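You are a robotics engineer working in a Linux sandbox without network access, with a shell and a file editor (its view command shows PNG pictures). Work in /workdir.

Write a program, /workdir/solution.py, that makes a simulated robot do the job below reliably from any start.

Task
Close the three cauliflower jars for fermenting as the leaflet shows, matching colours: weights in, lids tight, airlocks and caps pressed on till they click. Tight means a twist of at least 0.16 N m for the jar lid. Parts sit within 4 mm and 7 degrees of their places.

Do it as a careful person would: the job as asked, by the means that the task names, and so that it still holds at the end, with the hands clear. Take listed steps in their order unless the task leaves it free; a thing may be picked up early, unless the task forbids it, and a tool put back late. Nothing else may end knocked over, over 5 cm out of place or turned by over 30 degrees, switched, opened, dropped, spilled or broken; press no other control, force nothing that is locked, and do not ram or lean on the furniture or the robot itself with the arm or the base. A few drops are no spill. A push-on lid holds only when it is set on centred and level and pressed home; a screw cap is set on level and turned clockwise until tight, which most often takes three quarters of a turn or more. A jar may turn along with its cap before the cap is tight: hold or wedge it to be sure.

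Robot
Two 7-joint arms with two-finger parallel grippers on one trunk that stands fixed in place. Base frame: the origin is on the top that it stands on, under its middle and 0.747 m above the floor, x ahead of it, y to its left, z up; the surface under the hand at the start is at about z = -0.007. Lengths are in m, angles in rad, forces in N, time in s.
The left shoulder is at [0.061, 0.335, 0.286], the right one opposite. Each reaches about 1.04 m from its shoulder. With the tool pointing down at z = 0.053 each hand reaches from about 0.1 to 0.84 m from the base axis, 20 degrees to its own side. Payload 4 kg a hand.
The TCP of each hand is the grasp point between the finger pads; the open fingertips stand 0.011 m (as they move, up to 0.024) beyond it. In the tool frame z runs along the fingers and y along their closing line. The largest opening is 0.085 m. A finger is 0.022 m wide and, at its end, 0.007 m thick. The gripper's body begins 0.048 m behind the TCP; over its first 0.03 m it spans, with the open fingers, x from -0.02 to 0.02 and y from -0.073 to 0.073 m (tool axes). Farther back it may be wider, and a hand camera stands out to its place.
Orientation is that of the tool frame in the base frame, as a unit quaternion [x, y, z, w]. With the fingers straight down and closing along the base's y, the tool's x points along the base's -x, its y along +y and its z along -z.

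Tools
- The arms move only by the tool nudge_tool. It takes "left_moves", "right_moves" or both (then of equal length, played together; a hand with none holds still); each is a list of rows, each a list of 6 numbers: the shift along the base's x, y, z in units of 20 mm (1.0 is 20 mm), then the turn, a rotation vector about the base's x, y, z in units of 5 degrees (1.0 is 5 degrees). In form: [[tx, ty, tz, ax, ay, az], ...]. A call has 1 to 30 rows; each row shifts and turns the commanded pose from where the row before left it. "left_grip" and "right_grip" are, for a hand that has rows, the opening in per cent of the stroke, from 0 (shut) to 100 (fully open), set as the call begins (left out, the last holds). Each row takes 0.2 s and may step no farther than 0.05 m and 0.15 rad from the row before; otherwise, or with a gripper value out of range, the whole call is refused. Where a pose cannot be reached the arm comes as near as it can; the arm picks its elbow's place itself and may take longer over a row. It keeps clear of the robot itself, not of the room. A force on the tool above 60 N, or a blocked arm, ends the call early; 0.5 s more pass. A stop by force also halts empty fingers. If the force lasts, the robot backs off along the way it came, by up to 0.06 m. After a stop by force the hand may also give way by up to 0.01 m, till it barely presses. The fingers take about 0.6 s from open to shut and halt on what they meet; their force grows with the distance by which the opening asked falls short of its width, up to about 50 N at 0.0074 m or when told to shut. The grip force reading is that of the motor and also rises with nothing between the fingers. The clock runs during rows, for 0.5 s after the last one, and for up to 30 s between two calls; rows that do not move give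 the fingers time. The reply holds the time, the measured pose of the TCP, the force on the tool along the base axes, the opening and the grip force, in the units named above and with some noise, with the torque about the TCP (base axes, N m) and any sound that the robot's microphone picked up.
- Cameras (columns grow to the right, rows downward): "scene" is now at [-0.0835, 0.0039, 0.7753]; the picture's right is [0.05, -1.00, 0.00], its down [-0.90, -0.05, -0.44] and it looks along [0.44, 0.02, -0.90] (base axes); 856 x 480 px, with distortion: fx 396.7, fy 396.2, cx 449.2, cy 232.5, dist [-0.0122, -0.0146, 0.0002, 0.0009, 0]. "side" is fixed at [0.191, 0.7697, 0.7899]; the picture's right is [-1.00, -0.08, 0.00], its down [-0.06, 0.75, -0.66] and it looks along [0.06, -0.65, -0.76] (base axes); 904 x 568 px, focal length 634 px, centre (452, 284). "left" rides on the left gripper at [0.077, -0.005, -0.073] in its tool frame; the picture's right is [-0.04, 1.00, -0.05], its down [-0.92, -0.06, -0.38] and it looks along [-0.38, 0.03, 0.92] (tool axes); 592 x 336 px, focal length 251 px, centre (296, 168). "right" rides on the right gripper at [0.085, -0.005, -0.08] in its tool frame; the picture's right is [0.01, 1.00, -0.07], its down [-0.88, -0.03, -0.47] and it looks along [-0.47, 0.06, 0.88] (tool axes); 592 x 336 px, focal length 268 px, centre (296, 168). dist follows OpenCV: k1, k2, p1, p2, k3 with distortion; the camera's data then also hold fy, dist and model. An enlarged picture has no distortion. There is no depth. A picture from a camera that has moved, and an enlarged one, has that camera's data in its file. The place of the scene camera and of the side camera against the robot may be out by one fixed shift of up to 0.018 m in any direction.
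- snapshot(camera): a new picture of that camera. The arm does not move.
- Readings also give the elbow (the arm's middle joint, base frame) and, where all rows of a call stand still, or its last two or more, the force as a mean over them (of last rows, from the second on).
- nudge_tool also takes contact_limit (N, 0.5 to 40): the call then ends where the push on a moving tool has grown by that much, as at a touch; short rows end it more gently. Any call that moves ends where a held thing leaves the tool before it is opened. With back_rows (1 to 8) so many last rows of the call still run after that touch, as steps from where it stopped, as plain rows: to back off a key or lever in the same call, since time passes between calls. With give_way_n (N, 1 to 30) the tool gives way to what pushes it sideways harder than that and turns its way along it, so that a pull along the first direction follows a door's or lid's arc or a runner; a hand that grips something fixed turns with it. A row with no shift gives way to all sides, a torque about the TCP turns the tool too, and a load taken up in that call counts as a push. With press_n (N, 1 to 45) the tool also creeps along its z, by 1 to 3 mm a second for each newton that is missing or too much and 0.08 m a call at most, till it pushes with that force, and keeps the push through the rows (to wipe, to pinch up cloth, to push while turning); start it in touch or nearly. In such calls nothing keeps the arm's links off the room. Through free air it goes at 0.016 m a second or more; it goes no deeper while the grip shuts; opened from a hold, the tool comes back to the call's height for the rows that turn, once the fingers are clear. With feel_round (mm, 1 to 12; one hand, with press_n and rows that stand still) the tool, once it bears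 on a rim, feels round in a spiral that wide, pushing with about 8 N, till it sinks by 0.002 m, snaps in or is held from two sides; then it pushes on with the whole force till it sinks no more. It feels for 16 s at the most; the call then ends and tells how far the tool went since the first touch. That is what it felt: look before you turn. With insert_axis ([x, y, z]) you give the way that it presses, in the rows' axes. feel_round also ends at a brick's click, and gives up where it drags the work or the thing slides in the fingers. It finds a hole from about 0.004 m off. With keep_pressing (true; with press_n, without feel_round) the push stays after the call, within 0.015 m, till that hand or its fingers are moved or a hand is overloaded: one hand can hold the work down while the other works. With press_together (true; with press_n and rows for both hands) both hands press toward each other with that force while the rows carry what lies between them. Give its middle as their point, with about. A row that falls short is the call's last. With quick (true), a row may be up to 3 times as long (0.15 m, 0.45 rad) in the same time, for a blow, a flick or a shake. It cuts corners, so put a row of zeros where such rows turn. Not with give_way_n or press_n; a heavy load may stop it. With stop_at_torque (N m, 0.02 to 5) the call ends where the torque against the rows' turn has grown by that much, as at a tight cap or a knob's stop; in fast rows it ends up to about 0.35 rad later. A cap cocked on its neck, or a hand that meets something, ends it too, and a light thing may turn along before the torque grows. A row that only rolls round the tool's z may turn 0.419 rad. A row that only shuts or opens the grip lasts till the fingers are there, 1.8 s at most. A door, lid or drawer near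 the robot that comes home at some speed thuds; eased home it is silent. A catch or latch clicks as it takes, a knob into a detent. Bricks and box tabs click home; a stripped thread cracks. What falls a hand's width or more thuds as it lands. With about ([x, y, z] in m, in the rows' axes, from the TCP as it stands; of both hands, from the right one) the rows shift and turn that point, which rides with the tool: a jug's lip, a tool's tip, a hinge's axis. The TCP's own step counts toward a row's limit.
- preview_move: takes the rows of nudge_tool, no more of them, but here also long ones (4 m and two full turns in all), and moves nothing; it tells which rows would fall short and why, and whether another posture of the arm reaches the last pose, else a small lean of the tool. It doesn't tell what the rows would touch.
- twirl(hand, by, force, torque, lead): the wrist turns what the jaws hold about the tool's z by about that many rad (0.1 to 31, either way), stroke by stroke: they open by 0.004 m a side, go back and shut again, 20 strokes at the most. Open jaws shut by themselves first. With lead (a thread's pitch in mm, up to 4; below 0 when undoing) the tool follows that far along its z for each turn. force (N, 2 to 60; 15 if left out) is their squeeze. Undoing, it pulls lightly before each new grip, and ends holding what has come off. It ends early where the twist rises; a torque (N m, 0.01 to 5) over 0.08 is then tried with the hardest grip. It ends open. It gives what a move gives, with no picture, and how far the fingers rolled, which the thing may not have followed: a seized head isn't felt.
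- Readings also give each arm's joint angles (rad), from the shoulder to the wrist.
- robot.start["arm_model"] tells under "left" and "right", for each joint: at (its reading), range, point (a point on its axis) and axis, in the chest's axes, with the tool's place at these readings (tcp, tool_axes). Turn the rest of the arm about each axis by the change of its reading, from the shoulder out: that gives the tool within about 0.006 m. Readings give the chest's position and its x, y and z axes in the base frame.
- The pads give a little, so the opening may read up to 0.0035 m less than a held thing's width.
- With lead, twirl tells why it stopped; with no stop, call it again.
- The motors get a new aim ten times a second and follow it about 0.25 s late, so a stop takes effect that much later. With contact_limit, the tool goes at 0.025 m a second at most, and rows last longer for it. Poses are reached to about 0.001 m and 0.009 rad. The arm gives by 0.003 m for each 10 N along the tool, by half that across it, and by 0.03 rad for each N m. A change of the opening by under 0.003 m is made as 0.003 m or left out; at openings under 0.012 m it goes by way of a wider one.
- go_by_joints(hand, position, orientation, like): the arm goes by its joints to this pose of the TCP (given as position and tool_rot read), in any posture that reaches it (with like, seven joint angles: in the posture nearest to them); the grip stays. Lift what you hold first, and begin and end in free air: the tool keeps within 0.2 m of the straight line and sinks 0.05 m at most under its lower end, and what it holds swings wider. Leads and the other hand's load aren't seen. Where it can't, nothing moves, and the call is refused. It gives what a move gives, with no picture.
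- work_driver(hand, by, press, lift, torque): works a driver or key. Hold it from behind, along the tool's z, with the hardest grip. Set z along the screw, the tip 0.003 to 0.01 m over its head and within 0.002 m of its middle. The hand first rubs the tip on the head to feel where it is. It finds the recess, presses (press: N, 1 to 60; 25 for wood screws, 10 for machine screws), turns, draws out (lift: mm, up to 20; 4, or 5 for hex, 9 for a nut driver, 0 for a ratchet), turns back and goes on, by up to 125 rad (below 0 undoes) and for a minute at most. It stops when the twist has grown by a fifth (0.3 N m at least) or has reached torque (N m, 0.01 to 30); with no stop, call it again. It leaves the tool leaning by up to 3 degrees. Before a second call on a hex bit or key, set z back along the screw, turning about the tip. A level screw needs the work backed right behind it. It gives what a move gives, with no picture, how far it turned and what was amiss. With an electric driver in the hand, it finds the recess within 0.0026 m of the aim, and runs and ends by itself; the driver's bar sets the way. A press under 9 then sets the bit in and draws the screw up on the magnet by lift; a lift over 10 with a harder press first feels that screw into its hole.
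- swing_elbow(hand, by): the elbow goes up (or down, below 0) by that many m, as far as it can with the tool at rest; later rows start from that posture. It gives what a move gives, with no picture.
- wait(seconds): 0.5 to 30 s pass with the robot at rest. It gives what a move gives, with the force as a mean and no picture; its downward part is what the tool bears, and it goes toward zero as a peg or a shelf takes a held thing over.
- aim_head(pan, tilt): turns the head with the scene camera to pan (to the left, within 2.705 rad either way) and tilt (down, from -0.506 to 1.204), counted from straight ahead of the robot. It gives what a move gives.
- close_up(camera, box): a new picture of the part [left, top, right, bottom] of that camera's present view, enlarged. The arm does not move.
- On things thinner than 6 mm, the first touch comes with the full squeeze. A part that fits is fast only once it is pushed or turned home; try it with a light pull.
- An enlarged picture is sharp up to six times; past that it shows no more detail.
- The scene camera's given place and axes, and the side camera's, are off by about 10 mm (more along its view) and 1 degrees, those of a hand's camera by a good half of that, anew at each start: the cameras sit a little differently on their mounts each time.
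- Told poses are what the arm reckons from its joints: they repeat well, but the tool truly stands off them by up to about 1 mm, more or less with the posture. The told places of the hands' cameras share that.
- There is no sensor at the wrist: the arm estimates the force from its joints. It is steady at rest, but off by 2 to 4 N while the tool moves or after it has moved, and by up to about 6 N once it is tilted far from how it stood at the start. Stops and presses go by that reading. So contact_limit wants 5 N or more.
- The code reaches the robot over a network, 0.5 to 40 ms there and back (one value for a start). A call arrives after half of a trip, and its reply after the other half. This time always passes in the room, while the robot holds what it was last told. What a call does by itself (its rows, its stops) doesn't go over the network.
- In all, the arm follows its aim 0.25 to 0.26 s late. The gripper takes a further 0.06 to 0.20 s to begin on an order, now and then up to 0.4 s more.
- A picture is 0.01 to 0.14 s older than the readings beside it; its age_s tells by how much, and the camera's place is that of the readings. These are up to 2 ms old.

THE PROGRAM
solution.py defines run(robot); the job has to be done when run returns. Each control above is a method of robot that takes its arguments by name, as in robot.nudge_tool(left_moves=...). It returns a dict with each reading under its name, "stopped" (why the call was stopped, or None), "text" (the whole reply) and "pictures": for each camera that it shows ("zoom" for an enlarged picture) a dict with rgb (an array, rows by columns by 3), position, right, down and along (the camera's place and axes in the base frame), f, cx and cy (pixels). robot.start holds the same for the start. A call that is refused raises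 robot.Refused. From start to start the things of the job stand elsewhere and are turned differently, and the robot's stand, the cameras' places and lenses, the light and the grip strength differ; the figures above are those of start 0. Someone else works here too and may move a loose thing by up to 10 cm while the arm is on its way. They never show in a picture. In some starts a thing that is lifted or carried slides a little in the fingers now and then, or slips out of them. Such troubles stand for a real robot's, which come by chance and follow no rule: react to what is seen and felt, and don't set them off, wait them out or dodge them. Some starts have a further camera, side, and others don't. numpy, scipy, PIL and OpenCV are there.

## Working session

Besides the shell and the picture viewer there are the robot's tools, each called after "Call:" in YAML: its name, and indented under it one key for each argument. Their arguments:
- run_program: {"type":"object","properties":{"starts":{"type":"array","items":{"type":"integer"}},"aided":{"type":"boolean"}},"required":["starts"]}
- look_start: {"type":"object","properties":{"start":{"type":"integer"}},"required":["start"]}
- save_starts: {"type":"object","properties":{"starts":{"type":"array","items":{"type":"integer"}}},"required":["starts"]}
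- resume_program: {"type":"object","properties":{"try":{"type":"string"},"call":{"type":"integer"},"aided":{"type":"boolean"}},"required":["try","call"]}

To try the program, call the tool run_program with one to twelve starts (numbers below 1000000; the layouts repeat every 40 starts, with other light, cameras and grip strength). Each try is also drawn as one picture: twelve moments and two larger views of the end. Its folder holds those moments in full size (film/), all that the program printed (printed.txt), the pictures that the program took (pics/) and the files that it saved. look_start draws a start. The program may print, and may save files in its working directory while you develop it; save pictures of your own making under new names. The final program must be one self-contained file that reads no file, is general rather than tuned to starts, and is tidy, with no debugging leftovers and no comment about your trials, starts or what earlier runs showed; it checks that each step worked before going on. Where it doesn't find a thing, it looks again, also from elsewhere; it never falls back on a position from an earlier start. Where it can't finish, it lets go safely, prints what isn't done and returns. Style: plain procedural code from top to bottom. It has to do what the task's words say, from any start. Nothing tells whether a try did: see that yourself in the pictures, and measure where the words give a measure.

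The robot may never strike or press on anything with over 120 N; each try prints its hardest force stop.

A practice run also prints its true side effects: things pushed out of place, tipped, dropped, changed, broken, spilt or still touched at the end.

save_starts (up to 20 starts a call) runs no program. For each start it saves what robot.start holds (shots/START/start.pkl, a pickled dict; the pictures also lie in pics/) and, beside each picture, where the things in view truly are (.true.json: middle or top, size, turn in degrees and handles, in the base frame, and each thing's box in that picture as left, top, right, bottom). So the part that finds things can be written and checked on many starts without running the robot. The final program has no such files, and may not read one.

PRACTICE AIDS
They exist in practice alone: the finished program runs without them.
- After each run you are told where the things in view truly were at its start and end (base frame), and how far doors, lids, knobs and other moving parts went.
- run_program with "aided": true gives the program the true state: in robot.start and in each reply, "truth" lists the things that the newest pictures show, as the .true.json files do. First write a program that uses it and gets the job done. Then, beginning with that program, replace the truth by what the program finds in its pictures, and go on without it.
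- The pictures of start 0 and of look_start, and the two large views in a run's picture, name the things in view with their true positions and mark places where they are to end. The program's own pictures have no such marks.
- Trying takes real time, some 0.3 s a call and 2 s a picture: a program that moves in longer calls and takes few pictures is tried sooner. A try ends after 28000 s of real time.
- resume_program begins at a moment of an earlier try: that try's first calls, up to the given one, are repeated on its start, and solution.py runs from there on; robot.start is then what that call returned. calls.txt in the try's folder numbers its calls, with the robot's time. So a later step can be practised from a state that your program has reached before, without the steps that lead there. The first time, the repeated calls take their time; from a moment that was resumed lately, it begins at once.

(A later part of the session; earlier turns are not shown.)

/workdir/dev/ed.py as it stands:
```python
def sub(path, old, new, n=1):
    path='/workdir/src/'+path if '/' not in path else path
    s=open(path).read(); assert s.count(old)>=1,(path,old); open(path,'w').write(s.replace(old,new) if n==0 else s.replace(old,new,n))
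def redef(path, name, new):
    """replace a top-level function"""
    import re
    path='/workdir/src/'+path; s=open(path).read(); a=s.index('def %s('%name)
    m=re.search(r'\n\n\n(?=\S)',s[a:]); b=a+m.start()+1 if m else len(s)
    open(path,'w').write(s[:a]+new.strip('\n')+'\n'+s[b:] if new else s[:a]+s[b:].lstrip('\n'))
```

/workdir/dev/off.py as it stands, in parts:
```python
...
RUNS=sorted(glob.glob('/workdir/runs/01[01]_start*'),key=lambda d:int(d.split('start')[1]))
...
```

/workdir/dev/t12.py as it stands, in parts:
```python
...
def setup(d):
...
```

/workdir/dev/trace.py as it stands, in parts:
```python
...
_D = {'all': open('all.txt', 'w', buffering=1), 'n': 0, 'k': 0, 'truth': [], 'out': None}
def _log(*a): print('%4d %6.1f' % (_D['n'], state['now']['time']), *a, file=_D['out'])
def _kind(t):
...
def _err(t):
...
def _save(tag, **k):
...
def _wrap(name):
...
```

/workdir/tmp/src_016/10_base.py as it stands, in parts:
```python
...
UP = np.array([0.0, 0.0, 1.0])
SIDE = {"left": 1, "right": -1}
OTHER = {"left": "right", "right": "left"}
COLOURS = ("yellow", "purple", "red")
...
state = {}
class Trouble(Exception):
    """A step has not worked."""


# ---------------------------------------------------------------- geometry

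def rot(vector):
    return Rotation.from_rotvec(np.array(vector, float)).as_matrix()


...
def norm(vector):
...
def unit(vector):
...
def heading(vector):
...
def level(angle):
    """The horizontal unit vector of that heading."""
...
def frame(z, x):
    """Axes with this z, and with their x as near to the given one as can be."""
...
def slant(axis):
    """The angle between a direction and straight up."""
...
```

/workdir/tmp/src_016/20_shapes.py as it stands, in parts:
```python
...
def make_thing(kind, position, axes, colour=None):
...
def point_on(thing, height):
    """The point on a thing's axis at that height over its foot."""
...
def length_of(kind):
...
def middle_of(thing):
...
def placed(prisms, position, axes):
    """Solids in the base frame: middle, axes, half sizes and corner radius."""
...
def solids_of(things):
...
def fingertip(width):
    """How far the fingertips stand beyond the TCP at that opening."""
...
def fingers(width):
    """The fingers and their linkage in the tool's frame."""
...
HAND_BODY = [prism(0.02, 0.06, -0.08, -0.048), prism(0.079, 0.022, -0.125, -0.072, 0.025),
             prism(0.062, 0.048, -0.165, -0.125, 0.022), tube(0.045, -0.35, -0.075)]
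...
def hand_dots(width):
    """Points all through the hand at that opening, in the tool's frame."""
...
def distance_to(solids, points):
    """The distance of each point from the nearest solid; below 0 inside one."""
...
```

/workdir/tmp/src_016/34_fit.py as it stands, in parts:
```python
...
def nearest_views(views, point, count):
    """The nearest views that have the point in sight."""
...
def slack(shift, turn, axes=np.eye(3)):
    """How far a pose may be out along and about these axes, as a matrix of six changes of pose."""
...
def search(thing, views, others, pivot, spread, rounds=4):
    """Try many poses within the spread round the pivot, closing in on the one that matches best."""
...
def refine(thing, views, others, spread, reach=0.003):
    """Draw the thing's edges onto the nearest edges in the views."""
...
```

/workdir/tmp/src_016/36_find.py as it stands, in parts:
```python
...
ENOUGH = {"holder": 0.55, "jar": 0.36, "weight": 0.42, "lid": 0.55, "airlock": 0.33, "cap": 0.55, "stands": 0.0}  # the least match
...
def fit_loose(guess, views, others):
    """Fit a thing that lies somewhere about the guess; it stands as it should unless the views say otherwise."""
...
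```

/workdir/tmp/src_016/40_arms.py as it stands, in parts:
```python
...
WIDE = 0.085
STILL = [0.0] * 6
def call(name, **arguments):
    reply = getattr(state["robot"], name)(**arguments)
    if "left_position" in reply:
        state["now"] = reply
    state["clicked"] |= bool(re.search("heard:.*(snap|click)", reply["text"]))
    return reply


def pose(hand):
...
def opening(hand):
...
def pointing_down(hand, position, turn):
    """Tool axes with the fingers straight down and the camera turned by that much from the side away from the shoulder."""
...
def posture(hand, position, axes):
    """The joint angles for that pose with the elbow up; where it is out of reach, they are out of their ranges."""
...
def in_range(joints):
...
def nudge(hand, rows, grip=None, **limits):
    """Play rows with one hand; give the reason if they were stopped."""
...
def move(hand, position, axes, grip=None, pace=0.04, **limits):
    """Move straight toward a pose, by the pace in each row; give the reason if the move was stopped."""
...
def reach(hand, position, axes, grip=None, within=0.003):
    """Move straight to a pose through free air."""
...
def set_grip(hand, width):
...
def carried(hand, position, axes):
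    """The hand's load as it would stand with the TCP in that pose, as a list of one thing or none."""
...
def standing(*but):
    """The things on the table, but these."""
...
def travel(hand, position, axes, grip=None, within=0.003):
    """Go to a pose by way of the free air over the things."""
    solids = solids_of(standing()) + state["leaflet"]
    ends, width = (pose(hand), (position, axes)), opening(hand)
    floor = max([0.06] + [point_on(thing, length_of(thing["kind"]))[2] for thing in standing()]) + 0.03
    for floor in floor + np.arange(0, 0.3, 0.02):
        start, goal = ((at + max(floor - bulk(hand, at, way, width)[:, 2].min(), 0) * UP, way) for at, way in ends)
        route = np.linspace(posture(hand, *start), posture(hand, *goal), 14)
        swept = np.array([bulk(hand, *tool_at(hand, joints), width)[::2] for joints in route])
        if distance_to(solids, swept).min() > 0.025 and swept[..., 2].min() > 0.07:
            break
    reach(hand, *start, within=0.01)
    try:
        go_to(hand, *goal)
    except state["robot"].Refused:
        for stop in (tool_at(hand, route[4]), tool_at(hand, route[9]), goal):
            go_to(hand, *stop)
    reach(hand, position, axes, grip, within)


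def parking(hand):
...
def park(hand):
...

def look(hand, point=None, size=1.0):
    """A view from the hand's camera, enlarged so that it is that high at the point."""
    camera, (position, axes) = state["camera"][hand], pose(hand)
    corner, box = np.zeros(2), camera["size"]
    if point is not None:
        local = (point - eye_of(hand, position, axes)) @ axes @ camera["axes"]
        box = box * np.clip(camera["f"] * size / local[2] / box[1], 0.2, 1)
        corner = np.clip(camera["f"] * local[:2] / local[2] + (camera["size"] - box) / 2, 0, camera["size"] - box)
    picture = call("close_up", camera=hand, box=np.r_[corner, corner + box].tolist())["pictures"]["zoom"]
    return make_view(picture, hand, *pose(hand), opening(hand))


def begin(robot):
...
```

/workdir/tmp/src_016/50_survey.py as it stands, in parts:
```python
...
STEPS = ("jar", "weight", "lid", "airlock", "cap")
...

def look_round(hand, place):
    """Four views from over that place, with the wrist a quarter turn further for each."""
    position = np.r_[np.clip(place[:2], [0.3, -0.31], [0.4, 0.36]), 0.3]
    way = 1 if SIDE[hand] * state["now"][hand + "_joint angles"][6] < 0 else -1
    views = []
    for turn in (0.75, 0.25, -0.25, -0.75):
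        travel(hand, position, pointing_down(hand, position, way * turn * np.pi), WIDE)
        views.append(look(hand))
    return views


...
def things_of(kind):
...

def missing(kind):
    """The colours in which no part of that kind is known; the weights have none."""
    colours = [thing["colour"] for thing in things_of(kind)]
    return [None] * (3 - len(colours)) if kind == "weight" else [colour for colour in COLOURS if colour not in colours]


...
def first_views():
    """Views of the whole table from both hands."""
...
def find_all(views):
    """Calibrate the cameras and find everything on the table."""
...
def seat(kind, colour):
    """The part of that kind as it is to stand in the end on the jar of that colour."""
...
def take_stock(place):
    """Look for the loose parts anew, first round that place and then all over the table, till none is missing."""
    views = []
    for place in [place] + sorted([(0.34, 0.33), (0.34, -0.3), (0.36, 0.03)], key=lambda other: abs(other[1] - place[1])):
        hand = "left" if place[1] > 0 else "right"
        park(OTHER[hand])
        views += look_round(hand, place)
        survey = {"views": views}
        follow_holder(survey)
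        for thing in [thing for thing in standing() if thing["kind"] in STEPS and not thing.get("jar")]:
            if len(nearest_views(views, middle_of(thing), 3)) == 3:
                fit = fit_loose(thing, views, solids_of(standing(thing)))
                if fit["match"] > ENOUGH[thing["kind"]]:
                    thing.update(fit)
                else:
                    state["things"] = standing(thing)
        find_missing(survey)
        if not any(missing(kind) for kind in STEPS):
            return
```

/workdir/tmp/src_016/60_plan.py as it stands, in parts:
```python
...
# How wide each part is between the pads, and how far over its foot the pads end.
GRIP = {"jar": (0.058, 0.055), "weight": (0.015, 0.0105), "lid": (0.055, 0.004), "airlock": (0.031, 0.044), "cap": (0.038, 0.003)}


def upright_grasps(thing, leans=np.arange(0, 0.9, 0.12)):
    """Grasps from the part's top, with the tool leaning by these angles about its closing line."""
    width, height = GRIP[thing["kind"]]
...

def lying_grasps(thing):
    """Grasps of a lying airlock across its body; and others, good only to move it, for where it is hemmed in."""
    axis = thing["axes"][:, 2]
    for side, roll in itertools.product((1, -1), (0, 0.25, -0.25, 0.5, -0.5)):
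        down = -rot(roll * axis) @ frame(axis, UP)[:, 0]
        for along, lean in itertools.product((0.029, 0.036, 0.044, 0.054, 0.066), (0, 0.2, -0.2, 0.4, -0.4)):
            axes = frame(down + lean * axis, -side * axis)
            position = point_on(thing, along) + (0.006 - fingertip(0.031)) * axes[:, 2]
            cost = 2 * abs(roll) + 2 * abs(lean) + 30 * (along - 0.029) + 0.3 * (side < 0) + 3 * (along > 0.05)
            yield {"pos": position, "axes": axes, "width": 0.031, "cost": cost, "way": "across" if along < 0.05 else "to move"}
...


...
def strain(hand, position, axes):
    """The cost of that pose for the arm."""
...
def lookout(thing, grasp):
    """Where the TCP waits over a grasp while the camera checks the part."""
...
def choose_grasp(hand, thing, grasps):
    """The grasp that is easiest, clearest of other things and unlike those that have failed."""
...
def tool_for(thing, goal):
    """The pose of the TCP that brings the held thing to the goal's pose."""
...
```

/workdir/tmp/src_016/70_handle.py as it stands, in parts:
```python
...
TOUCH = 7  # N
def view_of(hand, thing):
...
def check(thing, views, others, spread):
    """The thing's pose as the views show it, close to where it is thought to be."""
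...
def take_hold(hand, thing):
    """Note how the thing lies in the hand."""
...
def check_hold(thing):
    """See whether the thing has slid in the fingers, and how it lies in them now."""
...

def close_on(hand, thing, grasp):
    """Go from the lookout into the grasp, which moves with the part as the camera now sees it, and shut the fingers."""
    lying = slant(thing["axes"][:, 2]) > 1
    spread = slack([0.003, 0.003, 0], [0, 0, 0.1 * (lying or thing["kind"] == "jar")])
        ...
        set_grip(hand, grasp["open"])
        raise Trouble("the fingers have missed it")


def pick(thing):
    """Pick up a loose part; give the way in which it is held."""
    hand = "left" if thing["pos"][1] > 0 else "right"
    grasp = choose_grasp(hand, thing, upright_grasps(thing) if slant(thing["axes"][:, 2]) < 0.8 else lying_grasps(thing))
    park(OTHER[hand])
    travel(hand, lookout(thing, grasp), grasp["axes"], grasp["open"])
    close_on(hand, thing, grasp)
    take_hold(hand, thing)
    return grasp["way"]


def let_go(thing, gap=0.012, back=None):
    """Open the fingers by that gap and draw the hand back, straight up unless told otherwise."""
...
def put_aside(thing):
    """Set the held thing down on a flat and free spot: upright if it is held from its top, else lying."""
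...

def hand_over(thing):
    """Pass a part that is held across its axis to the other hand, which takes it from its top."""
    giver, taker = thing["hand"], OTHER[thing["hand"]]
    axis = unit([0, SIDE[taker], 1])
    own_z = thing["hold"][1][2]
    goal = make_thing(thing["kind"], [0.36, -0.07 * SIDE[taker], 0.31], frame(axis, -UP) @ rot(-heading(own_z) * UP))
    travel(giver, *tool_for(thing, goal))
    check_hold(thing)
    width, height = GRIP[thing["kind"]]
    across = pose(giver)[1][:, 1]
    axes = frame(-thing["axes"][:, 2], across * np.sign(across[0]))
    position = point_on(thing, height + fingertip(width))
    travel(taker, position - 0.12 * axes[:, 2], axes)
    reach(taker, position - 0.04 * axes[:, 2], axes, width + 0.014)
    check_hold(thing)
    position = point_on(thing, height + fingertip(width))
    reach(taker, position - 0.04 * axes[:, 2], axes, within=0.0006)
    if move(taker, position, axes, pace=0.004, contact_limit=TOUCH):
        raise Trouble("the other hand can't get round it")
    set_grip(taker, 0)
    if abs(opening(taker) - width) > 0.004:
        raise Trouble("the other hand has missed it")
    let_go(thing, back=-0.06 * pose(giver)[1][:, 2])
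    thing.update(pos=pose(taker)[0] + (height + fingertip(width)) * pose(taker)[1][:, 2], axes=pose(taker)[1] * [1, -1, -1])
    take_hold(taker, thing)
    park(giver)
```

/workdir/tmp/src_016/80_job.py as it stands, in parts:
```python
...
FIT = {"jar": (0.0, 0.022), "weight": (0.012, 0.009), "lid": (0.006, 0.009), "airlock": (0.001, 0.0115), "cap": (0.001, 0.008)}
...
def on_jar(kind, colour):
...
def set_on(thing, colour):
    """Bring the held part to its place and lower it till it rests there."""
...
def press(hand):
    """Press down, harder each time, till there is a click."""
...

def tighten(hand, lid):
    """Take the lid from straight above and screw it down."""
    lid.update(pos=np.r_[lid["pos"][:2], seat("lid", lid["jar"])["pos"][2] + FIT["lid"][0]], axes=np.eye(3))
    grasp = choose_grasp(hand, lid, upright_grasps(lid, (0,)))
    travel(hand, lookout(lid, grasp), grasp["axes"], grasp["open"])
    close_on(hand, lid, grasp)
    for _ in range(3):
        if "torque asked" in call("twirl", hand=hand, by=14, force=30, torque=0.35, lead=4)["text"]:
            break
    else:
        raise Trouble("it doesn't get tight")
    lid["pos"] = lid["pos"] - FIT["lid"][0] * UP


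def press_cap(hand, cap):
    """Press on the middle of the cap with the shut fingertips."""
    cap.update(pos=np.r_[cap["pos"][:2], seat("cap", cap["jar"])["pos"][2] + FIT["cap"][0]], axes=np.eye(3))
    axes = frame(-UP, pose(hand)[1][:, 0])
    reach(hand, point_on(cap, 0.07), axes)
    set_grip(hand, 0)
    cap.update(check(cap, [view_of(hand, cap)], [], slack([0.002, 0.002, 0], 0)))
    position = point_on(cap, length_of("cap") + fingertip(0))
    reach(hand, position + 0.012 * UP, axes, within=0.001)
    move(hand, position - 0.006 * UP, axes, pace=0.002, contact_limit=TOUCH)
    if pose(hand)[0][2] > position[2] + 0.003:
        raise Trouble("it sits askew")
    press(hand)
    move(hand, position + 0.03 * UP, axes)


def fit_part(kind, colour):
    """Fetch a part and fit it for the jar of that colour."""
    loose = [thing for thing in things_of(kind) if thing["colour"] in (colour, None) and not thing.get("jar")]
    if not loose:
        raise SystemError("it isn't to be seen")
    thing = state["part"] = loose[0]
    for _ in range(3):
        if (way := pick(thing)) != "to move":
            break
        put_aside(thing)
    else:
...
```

```bash
cd /workdir && python3 - <<'E'
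exec(open('dev/ed.py').read())
sub('60_plan.py','''"cap": (0.038, 0.003)}
''','''"cap": (0.038, 0.003)}
# How wide it is where a hand takes it when it doesn't stand upright, and how far over its foot that may be.
WAIST = {"jar": (0.058, (0.03, 0.018, 0.055, 0.068)), "weight": (0.038, (0.003,)), "lid": (0.055, (0.007,)),
         "airlock": (0.031, (0.029, 0.036, 0.044, 0.054, 0.066)), "cap": (0.038, (0.004,))}
''')
redef('60_plan.py','lying_grasps','''
def waist_grasps(thing):
    """Grasps from above across a part in any pose. Those that leave its top free are good for handing it over."""
    (width, heights), axis = WAIST[thing["kind"]], thing["axes"][:, 2]
    first, count = (thing["axes"], 4) if thing["kind"] == "jar" else (frame(axis, UP + 1e-6), 24)
    for across in (first @ level(2 * np.pi * k / count) for k in range(count)):
        for along, lean in itertools.product(heights, (0, 0.2, -0.2, 0.4, -0.4, 0.7, -0.7)) if abs(across[2]) < 0.51 else ():
            down = -rot(lean * across) @ frame(across, UP)[:, 0]
            axes = frame(down, np.cross(across, down))
            free_top = along < 0.05 and down @ axis > -0.6
            cost = 2 * abs(across[2]) + 2 * abs(lean) + 30 * abs(along - heights[0]) + 0.3 * (axes[:, 0] @ axis > 0)
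            yield {"pos": point_on(thing, along) + (0.006 - fingertip(width)) * down, "axes": axes, "width": width,
                   "cost": cost + 3 * (not free_top), "way": "across" if free_top else "to move"}


def end_grasps(thing):
    """Grasps of a lying airlock by its ends, good only to move it from where it is hemmed in."""
    axis = thing["axes"][:, 2]
    for side, roll in itertools.product((1, -1), (0, 0.25, -0.25, 0.5, -0.5)):
        down = -rot(roll * axis) @ frame(axis, UP)[:, 0]
        aside = np.cross(axis, down)
        for low, high in itertools.product((0, 0.008, -0.008), (0.006, -0.006, 0.016, -0.016)):
            foot, top = thing["pos"] + low * aside, point_on(thing, 0.069) + high * aside
            yield {"pos": (foot + top) / 2 + (0.006 - fingertip(0.07)) * down, "axes": frame(down, side * np.cross(top - foot, down)),
                   "width": 0.07, "cost": 3 + 2 * abs(roll) + 50 * (abs(low) + abs(high - low)), "way": "to move"}


def grasps_of(thing):
    tilt = slant(thing["axes"][:, 2])
    if tilt < 0.8:
        yield from upright_grasps(thing)
    elif tilt < 2.3 and thing["kind"] == "airlock":
        yield from end_grasps(thing)
    yield from waist_grasps(thing)
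''')
sub('70_handle.py','upright_grasps(thing) if slant(thing["axes"][:, 2]) < 0.8 else lying_grasps(thing))','grasps_of(thing))')
open('src/60_plan.py','a').write('''

def taking(thing, across):
    """The pose of the TCP that takes a part in the air from its top, with the camera on that side."""
    width, height = GRIP[thing["kind"]]
    return point_on(thing, height + fingertip(width)), frame(-thing["axes"][:, 2], across)


def choose_meeting(thing):
    """The pose in which a hand holds out its part to the other, and the side of it for the other's camera."""
    giver, taker, own_z = thing["hand"], OTHER[thing["hand"]], thing["hold"][1][2]
    options = []
    for lean, turn, side in itertools.product(slant(-own_z) / 2 + np.array([0, 0.2, -0.2]), np.arange(12) * np.pi / 6, (1, -1)):
        axis = np.array([0, SIDE[taker] * np.sin(lean), np.cos(lean)])
        goal = make_thing(thing["kind"], [0.36, 0.03 * SIDE[giver], 0.36] - GRIP[thing["kind"]][1] * axis,
                          frame(axis, -UP) @ rot((turn - heading(own_z)) * UP))
        give = tool_for(thing, goal)
        take = taking(goal, side * give[1][:, 1])
        cost = strain(giver, *give) ** 2 + strain(taker, *take) ** 2 - give[1][2, 0] - take[1][2, 0] - take[1][0, 0]
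        options.append((cost, give, side))
    return min(options, key=lambda option: option[0])[1:]
''')
redef('70_handle.py','hand_over','''
def hand_over(thing):
    """Pass a part that is held by its waist to the other hand, which takes it from its top."""
    giver, taker, (width, height) = thing["hand"], OTHER[thing["hand"]], GRIP[thing["kind"]]
    meeting, side = choose_meeting(thing)
    travel(giver, *meeting)
    check_hold(thing)
    position, axes = taking(thing, side * meeting[1][:, 1])
    travel(taker, position - 0.14 * axes[:, 2], axes, width + 0.014)
    short = (length_of(thing["kind"]) - height + 0.015) * axes[:, 2]
    reach(taker, position - short, axes)
    try:
        check_hold(thing)
        position = taking(thing, axes[:, 0])[0]
        reach(taker, position - short, axes, within=0.0006)
        if move(taker, position, axes, pace=0.004, contact_limit=TOUCH):
            raise Trouble("the other hand can't get round it")
        set_grip(taker, 0)
        if abs(opening(taker) - width) > 0.004:
            raise Trouble("the other hand has missed it")
    except Trouble:
        set_grip(taker, width + 0.014)
        reach(taker, position - 0.14 * axes[:, 2], axes)
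        raise
    let_go(thing, back=-0.08 * pose(giver)[1][:, 2])
    position, axes = pose(taker)
    thing.update(pos=position + (height + fingertip(width)) * axes[:, 2], axes=axes * [1, -1, -1])
    take_hold(taker, thing)
    park(giver)
''')
open('src/36_find.py','a').write('''

def fit_anyhow(kind, point, views, others):
    """Fit a thing that lies in any pose about that point."""
    near, trials = nearest_views(views, point, 4), []
    for tilt in np.linspace(0.01, np.pi - 0.01, 9):
        for turn in np.linspace(0, 2 * np.pi, int(3 + 13.5 * np.sin(tilt)), endpoint=False):
            axes = rot(turn * UP) @ rot([0, tilt, 0])
            trial = make_thing(kind, point - axes[:, 2] * length_of(kind) / 2, axes)
            trials.append(search(trial, near, others, point, slack(0.004, [0.1, 0.1, 0.15 * (kind == "jar")], axes), 2))
    fits = [refine(search(trial, near, others, middle_of(trial), slack(0.002, [0.1, 0.1, 0.1 * (kind == "jar")], trial["axes"]), 4), near, others, slack(0.005, 0.15))
            for trial in sorted(trials, key=lambda trial: -trial["match"])[:8]]
    return sorted(fits, key=lambda fit: -fit["match"])
''')
E
cat > dev/t17.py <<'E'
__name__='x'; exec(open('/workdir/dev/t12.py').read())
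setup(RUNS[0]); state['now']={h+'_joint angles':[0]*7 for h in SIDE}
for kind in STEPS:
  for tilt in (1.0,1.57,2.4,3.14):
    for hand in SIDE:
      t=make_thing(kind,[0.3,0.2*SIDE[hand],0.08],rot([0,tilt,0])); out=[]
      for g in sorted([g for g in waist_grasps(t) if g['way']=='across'],key=lambda g:g['cost'])[:2]:
        t.update(hand=hand,hold=((t['pos']-g['pos'])@g['axes'],g['axes'].T@t['axes']))
        m,side=choose_meeting(t); u={**t,'pos':m[0]+m[1]@t['hold'][0],'axes':m[1]@t['hold'][1]}; k=taking(u,side*m[1][:,1]); w=GRIP[kind][0]
        P=k[0]+np.vstack([hand_dots(round(x,3)) for x in (w,w+0.014)])@k[1].T
        gap=distance_to(placed(HAND_BODY+fingers(g['width'])+fingers(g['width']+.012),*m),P).min()
        out.append('ok %d%d slant %3.0f %3.0f camz %4.1f %4.1f roll %4.1f %4.1f gap %4.1f'%(in_range(posture(hand,*m)),in_range(posture(OTHER[hand],*k)) and in_range(posture(OTHER[hand],k[0]-.14*k[1][:,2],k[1])),np.degrees(slant(-m[1][:,2])),np.degrees(slant(-k[1][:,2])),m[1][2,0],k[1][2,0],posture(hand,*m)[6],posture(OTHER[hand],*k)[6],gap*1000))
      if hand=='left' or kind=='cap': print(kind[:3],tilt,hand[0],' | '.join(out))
E
python3 dev/t17.py
```

```text
jar 1.0 l ok 11 slant  17  40 camz -0.3 -0.0 roll -2.1 -0.2 gap -21.8 | ok 11 slant  35  29 camz  0.5  0.2 roll  0.4  0.1 gap -22.0
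jar 1.57 l ok 11 slant  34  56 camz -0.6 -0.0 roll -1.7  0.4 gap 18.0 | ok 11 slant  61  34 camz  0.8  0.3 roll -0.7  0.2 gap 10.3
jar 2.4 l ok 11 slant  63  80 camz -0.7  0.5 roll -0.4 -1.6 gap 32.7 | ok 11 slant  69  69 camz  0.9  0.0 roll  2.4  0.7 gap 32.7
jar 3.14 l ok 11 slant  90  90 camz  0.5  0.9 roll -2.4 -0.9 gap 31.8 | ok 11 slant  90  90 camz  0.5  0.9 roll -2.4 -0.9 gap 31.8
wei 1.0 l ok 11 slant  17  40 camz -0.3 -0.0 roll -2.1 -0.2 gap -7.0 | ok 11 slant  35  29 camz  0.5  0.2 roll  0.3  0.1 gap -15.3
wei 1.57 l ok 11 slant  34  56 camz -0.6 -0.0 roll -1.7  0.3 gap  8.0 | ok 11 slant  61  34 camz  0.8  0.3 roll -0.8  0.2 gap  8.0
wei 2.4 l ok 11 slant  63  80 camz -0.7  0.5 roll -0.5  1.5 gap  8.0 | ok 11 slant  69  69 camz  0.9  0.0 roll  2.3  0.7 gap  8.0
wei 3.14 l ok 11 slant  90  90 camz  0.5  0.9 roll -2.4 -0.9 gap  8.1 | ok 11 slant  90  90 camz  0.5  0.9 roll -2.4 -0.9 gap  8.1
lid 1.0 l ok 11 slant  17  40 camz -0.3 -0.0 roll -2.1 -0.2 gap -15.1 | ok 11 slant  35  29 camz  0.5  0.2 roll  0.3  0.1 gap -15.3
lid 1.57 l ok 11 slant  34  56 camz -0.6 -0.0 roll -1.8  0.4 gap 11.5 | ok 11 slant  61  34 camz  0.8  0.3 roll -0.9  0.2 gap 11.5
lid 2.4 l ok 11 slant  63  80 camz -0.7  0.5 roll -0.5 -1.6 gap 18.0 | ok 11 slant  69  69 camz  0.9  0.0 roll  2.3  0.7 gap 18.0
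lid 3.14 l ok 11 slant  90  90 camz  0.5  0.9 roll -2.4 -0.9 gap 23.3 | ok 11 slant  90  90 camz  0.5  0.9 roll -2.4 -0.9 gap 23.3
air 1.0 l ok 11 slant  17  40 camz -0.3 -0.0 roll -2.1 -0.2 gap -10.8 | ok 11 slant  17  40 camz -0.3 -0.0 roll -2.1 -0.2 gap -11.9
air 1.57 l ok 11 slant  34  56 camz -0.6 -0.0 roll -1.7  0.3 gap  5.3 | ok 11 slant  34  56 camz -0.6 -0.0 roll -1.7  0.3 gap  4.5
air 2.4 l ok 11 slant  63  80 camz -0.7  0.5 roll -0.5  1.5 gap 11.5 | ok 11 slant  63  80 camz -0.7  0.5 roll -0.5  1.5 gap  7.4
air 3.14 l ok 11 slant  90  90 camz  0.5  0.9 roll -2.4 -0.9 gap 11.0 | ok 11 slant  90  90 camz  0.5  0.9 roll -2.4 -0.9 gap 11.0
cap 1.0 l ok 11 slant  17  40 camz -0.3 -0.0 roll -2.1 -0.2 gap -12.9 | ok 11 slant  35  29 camz  0.5  0.2 roll  0.3  0.1 gap -15.3
cap 1.0 r ok 11 slant  17  40 camz -0.3  0.0 roll -2.1 -0.2 gap -12.9 | ok 11 slant  35  29 camz  0.5  0.2 roll  0.3  0.1 gap -15.3
cap 1.57 l ok 11 slant  34  56 camz -0.6 -0.0 roll -1.8  0.3 gap  8.0 | ok 11 slant  61  34 camz  0.8  0.3 roll -0.9  0.2 gap  8.0
cap 1.57 r ok 11 slant  34  56 camz -0.6  0.0 roll -1.8  0.3 gap  8.0 | ok 11 slant  61  34 camz  0.8  0.3 roll -0.9  0.2 gap  8.0
cap 2.4 l ok 11 slant  63  80 camz -0.7  0.5 roll -0.5 -1.6 gap  8.3 | ok 11 slant  69  69 camz  0.9  0.0 roll  2.3  0.7 gap  8.3
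cap 2.4 r ok 11 slant  63  80 camz -0.7  0.5 roll -0.5 -1.6 gap  8.3 | ok 11 slant  69  69 camz  0.9 -0.0 roll  2.3  0.7 gap  8.3
cap 3.14 l ok 11 slant  90  90 camz  0.5  0.9 roll -2.4 -0.9 gap 11.3 | ok 11 slant  90  90 camz  0.5  0.9 roll -2.4 -0.9 gap 11.3
cap 3.14 r ok 11 slant  90  90 camz  0.5  0.9 roll -2.4 -0.9 gap 11.3 | ok 11 slant  90  90 camz  0.5  0.9 roll -2.4 -0.9 gap 11.3
```

```bash
cd /workdir && python3 - <<'E'
exec(open('dev/ed.py').read())
redef('60_plan.py','choose_meeting','''
def choose_meeting(thing):
    """The pose in which a hand holds out its part to the other, and the side of it for the other's camera."""
    giver, taker, own_z = thing["hand"], OTHER[thing["hand"]], thing["hold"][1][2]
    axis = rot([SIDE[giver] * slant(-own_z) / 2, 0, 0]) @ UP
    foot = [0.36, 0.03 * SIDE[giver], 0.35] - GRIP[thing["kind"]][1] * axis
    options = []
    for turn, side in itertools.product(np.arange(8) * np.pi / 4, (1, -1)):
        goal = make_thing(thing["kind"], foot, frame(axis, -UP) @ rot((turn - heading(own_z)) * UP))
        give = tool_for(thing, goal)
        take = taking(goal, side * give[1][:, 1])
        options.append((3 * strain(giver, *give) + strain(taker, *take) - 0.5 * give[1][2, 0] - take[1][0, 0], give, side))
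    return min(options, key=lambda option: option[0])[1:]
''')
E
cat > dev/t18.py <<'E'
__name__='x'; exec(open('/workdir/dev/t12.py').read())
setup(RUNS[0]); state['now']={h+'_joint angles':[0]*7 for h in SIDE}
hand='left'
for kind in STEPS:
 for along in WAIST[kind][1]:
  if along>0.05: continue
  for s in (1,-1):
    out=[]
    for th in (1.15,1.25,1.35,1.45,1.57,2.0,2.6,3.14):
        t=make_thing(kind,[0,0,0],np.eye(3)); z=rot([0,th,0])@-UP; ax=frame(z,s*np.cross([0,1,0],z)); W=WAIST[kind][0]; p=along*UP+(0.006-fingertip(W))*z
        t.update(hand=hand,hold=((t['pos']-p)@ax,ax.T))
        m,side=choose_meeting(t); u={**t,'pos':m[0]+m[1]@t['hold'][0],'axes':m[1]@t['hold'][1]}; k=taking(u,side*m[1][:,1]); w=GRIP[kind][0]
        P=k[0]+np.vstack([hand_dots(round(x,3)) for x in (w,w+0.014)])@k[1].T
        gap=distance_to(placed(HAND_BODY+fingers(W)+fingers(W+.012),*m),P).min()
        ok=in_range(posture(hand,*m)) and in_range(posture(OTHER[hand],*k)) and in_range(posture(OTHER[hand],k[0]-.14*k[1][:,2],k[1]))
        out.append('%s%2.0f:%4.0f'%('' if ok else 'X',np.degrees(slant(-m[1][:,2])),gap*1000))
    print(kind[:3],along,'cam',round(float((frame(rot([0,1.5,0])@-UP,s*np.cross([0,1,0],rot([0,1.5,0])@-UP)))[2,0])),' | '.join(out))
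E
python3 dev/t18.py
```

```text
jar 0.03 cam 1 33: -22 | 36: -16 | 39:  -8 | 42:  -0 | 45:  10 | 57:  28 | 74:  32 | 90:  32
jar 0.03 cam -1 33: -11 | 36:  -7 | 39:  -3 | 42:   6 | 45:  18 | 57:  28 | 74:  32 | 90:  32
jar 0.018 cam 1 33: -22 | 36: -19 | 39: -11 | 42:  -2 | 45:  10 | 57:  38 | 74:  39 | 90:  40
jar 0.018 cam -1 33: -11 | 36:  -3 | 39:   6 | 42:  16 | 45:  25 | 57:  38 | 74:  39 | 90:  40
wei 0.003 cam 1 33: -12 | 36:  -3 | 39:   6 | 42:   8 | 45:   8 | 57:   8 | 74:   8 | 90:   8
wei 0.003 cam -1 33:   1 | 36:   7 | 39:   8 | 42:   8 | 45:   8 | 57:   8 | 74:   8 | 90:   8
lid 0.007 cam 1 33: -14 | 36:  -6 | 39:  -1 | 42:   4 | 45:  12 | 57:  16 | 74:  20 | 90:  23
lid 0.007 cam -1 33: -14 | 36:  -6 | 39:  -1 | 42:   5 | 45:  12 | 57:  16 | 74:  20 | 90:  23
air 0.029 cam 1 33: -14 | 36:  -5 | 39:   4 | 42:   4 | 45:   5 | 57:  10 | 74:  11 | 90:  11
air 0.029 cam -1 33:   1 | 36:   4 | 39:   4 | 42:   4 | 45:   5 | 57:  10 | 74:  11 | 90:  11
air 0.036 cam 1 33: -11 | 36:  -2 | 39:   4 | 42:   4 | 45:   4 | 57:   5 | 74:   8 | 90:   7
air 0.036 cam -1 33:  -1 | 36:   4 | 39:   4 | 42:   4 | 45:   4 | 57:   5 | 74:   8 | 90:   7
air 0.044 cam 1 33:  -7 | 36:  -0 | 39:   4 | 42:   4 | 45:   4 | 57:   5 | 74:   5 | 90:   6
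air 0.044 cam -1 33:  -7 | 36:  -0 | 39:   4 | 42:   4 | 45:   4 | 57:   5 | 74:   5 | 90:   6
cap 0.004 cam 1 33:  -9 | 36:  -2 | 39:   5 | 42:   8 | 45:   8 | 57:   8 | 74:   9 | 90:  11
cap 0.004 cam -1 33:  -9 | 36:  -2 | 39:   5 | 42:   8 | 45:   8 | 57:   8 | 74:   9 | 90:  11
```

```bash
cd /workdir && grep -h twirl runs/016_start4/out.txt | head -2; python3 - <<'E'
exec(open('dev/ed.py').read())
sub('60_plan.py','''            free_top = along < 0.05 and down @ axis > -0.6
''','''            free_top = along < 0.05 and down @ axis > 5 * width - 0.38  # a wide part needs more room for the other hand
''')
sub('60_plan.py','''            yield {"pos": point_on(thing, along) + (0.006 - fingertip(width)) * down, "axes": axes, "width": width,
                   "cost": cost + 3 * (not free_top), "way": "across" if free_top else "to move"}''','''            if free_top or down @ axis < -0.6 or len(heights) > 1:
                yield {"pos": point_on(thing, along) + (0.006 - fingertip(width)) * down, "axes": axes, "width": width,
                       "cost": cost + 3 * (not free_top), "way": "across" if free_top else "to move"}''')
s=open('src/80_job.py').read()
s=s[:s.index('def tighten(')]+'''def tighten(hand, lid):
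    """Take the lid from straight above and screw it down."""
    take(hand, lid, choose_grasp(hand, lid, upright_grasps(lid, (0,))))
    rolled = 0.0
    for _ in range(3):
        text = call("twirl", hand=hand, by=14, force=30, torque=0.35, lead=4)["text"]
        rolled += float(re.search(r"rolled: (-?[\\d.]+)", text)[1])
        if "torque asked" in text:
            break
    else:
        raise Trouble("it doesn't get tight")
    if rolled < 4:
        call("twirl", hand=hand, by=-14, force=45, lead=-4)
        set_grip(hand, GRIP["lid"][0] + 0.012)
        raise Trouble("it has jammed before it was down")


def press_cap(hand, cap):
    """Press on the middle of the cap with the shut fingertips."""
    axes = frame(-UP, pose(hand)[1][:, 0])
    if norm(pose(hand)[0] - cap["pos"]) > 0.07:
        axes = pointing_down(hand, cap["pos"], 0)
        travel(hand, point_on(cap, 0.07), axes)
    reach(hand, point_on(cap, 0.07), axes)
    set_grip(hand, 0)
    cap.update(check(cap, [view_of(hand, cap)], [], slack([0.002, 0.002, 0], 0)))
    position = point_on(cap, length_of("cap") + fingertip(0))
    reach(hand, position + 0.012 * UP, axes, within=0.001)
    move(hand, position - 0.006 * UP, axes, pace=0.002, contact_limit=TOUCH)
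    if pose(hand)[0][2] > position[2] + 0.003:
        cap["askew"] = True
        raise Trouble("it sits askew")
    press(hand)
    move(hand, position + 0.03 * UP, axes)


def fetch(kind, colour):
    """Take up a part for the jar of that colour, so that a hand holds it from its top."""
    loose = [thing for thing in things_of(kind) if thing["colour"] in (colour, None) and not thing.get("jar")]
    if not loose:
        raise Trouble("it isn't to be seen")
    thing, state["clicked"] = loose[0], False
    for _ in range(3):
        way = pick(thing)
        if way == "across":
            hand_over(thing)
        if way != "to move":
            return thing
        put_aside(thing)
    raise Trouble("it can't be held as it has to be")


def fit_part(kind, colour):
    """Put a part of that kind in its place for the jar of that colour, and make it fast."""
    if not on_jar(kind, colour):
        set_on(fetch(kind, colour), colour)
    thing, home = on_jar(kind, colour), seat(kind, colour)
    hand = thing.get("hand") or "right"
    park(OTHER[hand])
    if kind == "airlock":
        if not thing.get("hand"):
            take(hand, thing, choose_grasp(hand, thing, upright_grasps(thing, (0,))))
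        press(hand)
    if thing.get("hand"):
        let_go(thing)
    thing.update(pos=np.r_[thing["pos"][:2], home["pos"][2] + FIT[kind][0]], axes=home["axes"])
    if kind == "lid":
        tighten(hand, thing)
    elif kind == "cap":
        press_cap(hand, thing)
    thing["pos"][2] = home["pos"][2]


def free_hands():
    """Set down whatever the hands hold, and forget the place of what has slipped out of them."""
    for thing in [thing for thing in state["things"] if thing.get("hand")]:
        if opening(thing["hand"]) < 0.006:
            forget(thing)
        elif thing.get("jar"):
            let_go(thing)
        else:
            park(OTHER[thing["hand"]])
            put_aside(thing)


def do_step(kind, colour):
    """Fit a part, looking over the table anew after each trouble; tell whether it has worked."""
    for attempt in range(5):
        try:
            if attempt:
                place = max(SIDE, key=lambda hand: norm(pose(hand)[0] - parking(hand)[0]))
                place = pose(place)[0]
                free_hands()
                if on_jar(kind, colour):
                    on_jar(kind, colour)["jar"] = None
                take_stock(place)
            fit_part(kind, colour)
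            return True
        except Trouble as trouble:
            print(f"The {colour} jar's step '{kind}': {trouble}.")
    free_hands()
    return False


def run(robot):
    begin(robot)
    undone = {colour: list(STEPS) for colour in COLOURS}
    try:
        find_all(first_views())
        if any(missing(kind) for kind in STEPS):
            take_stock((0.36, -0.2))
        for kind, colour in itertools.product(STEPS, COLOURS):
            if undone[colour][0] == kind and do_step(kind, colour):
                undone[colour].remove(kind)
        for hand in SIDE:
            park(hand)
    except Trouble as trouble:
        print(f"Stopped: {trouble}.")
    for colour, steps in undone.items():
        print(f"The {colour} jar:", "not done: " + ", ".join(steps) if steps else "closed")
'''
open('src/80_job.py','w').write(s)
sub('40_arms.py','''    reply = getattr(state["robot"], name)(**arguments)
''','''    try:
        reply = getattr(state["robot"], name)(**arguments)
    except state["robot"].Refused as reason:
        raise Refusal(reason) from reason
''')
sub('40_arms.py','except state["robot"].Refused:\n        for stop','except Refusal:\n        for stop')
sub('10_base.py','''    """A step has not worked."""
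''','''    """A step has not worked."""


class Refusal(Trouble):
    """The robot has refused a call."""
''')
sub('50_survey.py','''def missing(kind):''','''def forget(thing):
    state["things"] = [other for other in state["things"] if other is not thing]


def missing(kind):''')
sub('50_survey.py','state["things"] = standing(thing)','forget(thing)')
sub('50_survey.py','def look_round(hand, place):','def look_round(hand, place, size=None):')
sub('50_survey.py','''way * turn * np.pi), WIDE)
        views.append(look(hand))''','''way * turn * np.pi), WIDE)
        views.append(look(hand, place, size))''')
sub('40_arms.py','def look(hand, point=None, size=1.0):','def look(hand, point=None, size=None):')
sub('40_arms.py','if point is not None:','if size:')
sub('70_handle.py','''def close_on(hand, thing, grasp):
    """Go from the lookout into the grasp, which moves with the part as the camera now sees it, and shut the fingers."""
''','''def take(hand, thing, grasp):
    """Go by the lookout into the grasp, which moves with the part as the camera now sees it, and shut the fingers."""
    travel(hand, lookout(thing, grasp), grasp["axes"], grasp["open"])
''')
sub('70_handle.py','''    travel(hand, lookout(thing, grasp), grasp["axes"], grasp["open"])
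    close_on(hand, thing, grasp)
    take_hold(hand, thing)
''','''    take(hand, thing, grasp)
''')
sub('70_handle.py','''        raise Trouble("the fingers have missed it")
''','''        raise Trouble("the fingers have missed it")
    take_hold(hand, thing)
''')
sub('80_job.py','''    rolled = 0.0
''','''    rolled, lid["hand"] = 0.0, None
''')
E
cat > dev/x_drop.py <<'E'


# ======== forced drops (practice only) ========
_X = {'mode': None, 'dice': None, 'kind': None}
_KINDS = ('jar', 'weight', 'lid', 'airlock', 'cap'); _P = 0.7
def _drop(hand, rows=None):
    _log('   DROP', _X['mode'], 'from', pose(hand)[0] * 1000); _X['mode'] = None
    nudge(hand, rows or [STILL], opening(hand) + _X['dice'].choice([0.005, 0.01, 0.02]))
    move(hand, pose(hand)[0] + 0.05 * UP, pose(hand)[1]); set_grip(hand, 0)
    raise Trouble('forced drop')
@_wrap('do_step')
def _(g, kind, colour):
    if _X['dice'] is None: _X['dice'] = np.random.default_rng(int(abs(state['mount']['left'][0]) * 1e7))
    _X['kind'] = kind
    _X['mode'] = _X['dice'].choice(['lift', 'mid', 'mid', 'above']) if kind in _KINDS and _X['dice'].random() < _P else None
    return g(kind, colour)
@_wrap('go_to')
def _(g, hand, position, axes):
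    if carried(hand, position, axes):
        if _X['mode'] == 'lift': _drop(hand)
        if _X['mode'] == 'mid':
            way = position - pose(hand)[0]
            reach(hand, pose(hand)[0] + way * _X['dice'].uniform(0.1, 0.6), pose(hand)[1], within=0.01)
            _drop(hand, [np.r_[unit(way) * 1.5, 0, 0, 0]] * 3)
    return g(hand, position, axes)
@_wrap('aim')
def _(g, thing, *a):
    if _X['mode'] == 'above': _drop(thing['hand'])
    return g(thing, *a)
E
cat > dev/x_truth.py <<'E'
@_wrap('take_stock')
def _(g, place):
    kind = _X['kind']
    if kind is None or not missing(kind): return g(place)
    views = []
    for place in [place] + sorted([(0.34, 0.33), (0.34, -0.3)], key=lambda o: abs(o[1] - place[1])):
        hand = "left" if place[1] > 0 else "right"
        park(OTHER[hand]); views += look_round(hand, place)
        T = list({(t['name'], tuple(t['centre'])): t for v in views for t in v['truth']}.values())
        c = [(min([norm(t['centre'] - middle_of(k)) for k in things_of(kind)] + [1]), t) for t in T if _kind(t) == kind]
        c = [t for e, t in sorted(c, key=lambda a: -a[0]) if e > 0.012]
        if c: break
    else:
        _log('   GONE'); return
    _D['truth'] = T; _save('wide', views=views, target=c[0])
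    for thing in [thing for thing in standing() if thing["kind"] in STEPS and not thing.get("jar")]:
        if len(nearest_views(views, middle_of(thing), 3)) == 3:
            fit = fit_loose(thing, views, solids_of(standing(thing)))
            if fit["match"] > ENOUGH[thing["kind"]]: thing.update(fit)
    point = np.array(c[0]['centre']) + _X['dice'].normal(size=3) * 0.002
    hand = "left" if point[1] > 0 else "right"
    park(OTHER[hand]); views = look_round(hand, point, 0.08 + length_of(kind))
    fit = fit_anyhow(kind, point, views, solids_of(standing()))[0]
    _D['truth'] = T; _save('near', views=views, target=c[0], fit=fit)
    _log('   FELL', kind, np.array(c[0]['centre']) * 1000, _err(fit))
    fit['colour'] = missing(kind)[-1]
    if abs(np.degrees(slant(fit['axes'][:, 2])) - c[0]['tilt']) > 100:
        fit.update(pos=point_on(fit, length_of(kind)), axes=fit['axes'] * [1, -1, -1]); fit['pos'] += c[0]['centre'] - middle_of(fit)
    for colour in COLOURS:
        if kind in ('weight', 'jar') and fit['colour'] in (None, colour) and norm(middle_of(seat(kind, colour)) - c[0]['centre']) < 0.006: fit['jar'] = colour
    state['things'].append(fit)
E
./build.sh dev "dev/x_drop.py dev/x_truth.py"
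```

```text
 191  375.8       twirl right  [393.3  51.5 132.4] F [-1.   2.4 -1.4] w 0.0691 the twist at the wrist rose to the torque asked for fingers rolled: 9.215 strokes: 5
 216  455.8       twirl right  [305.4  57.5 131.1] F [1.2 1.1 1.1] w 0.0696 the twist at the wrist rose to the torque asked for fingers rolled: 9.285 strokes: 5
1650 solution.py
```

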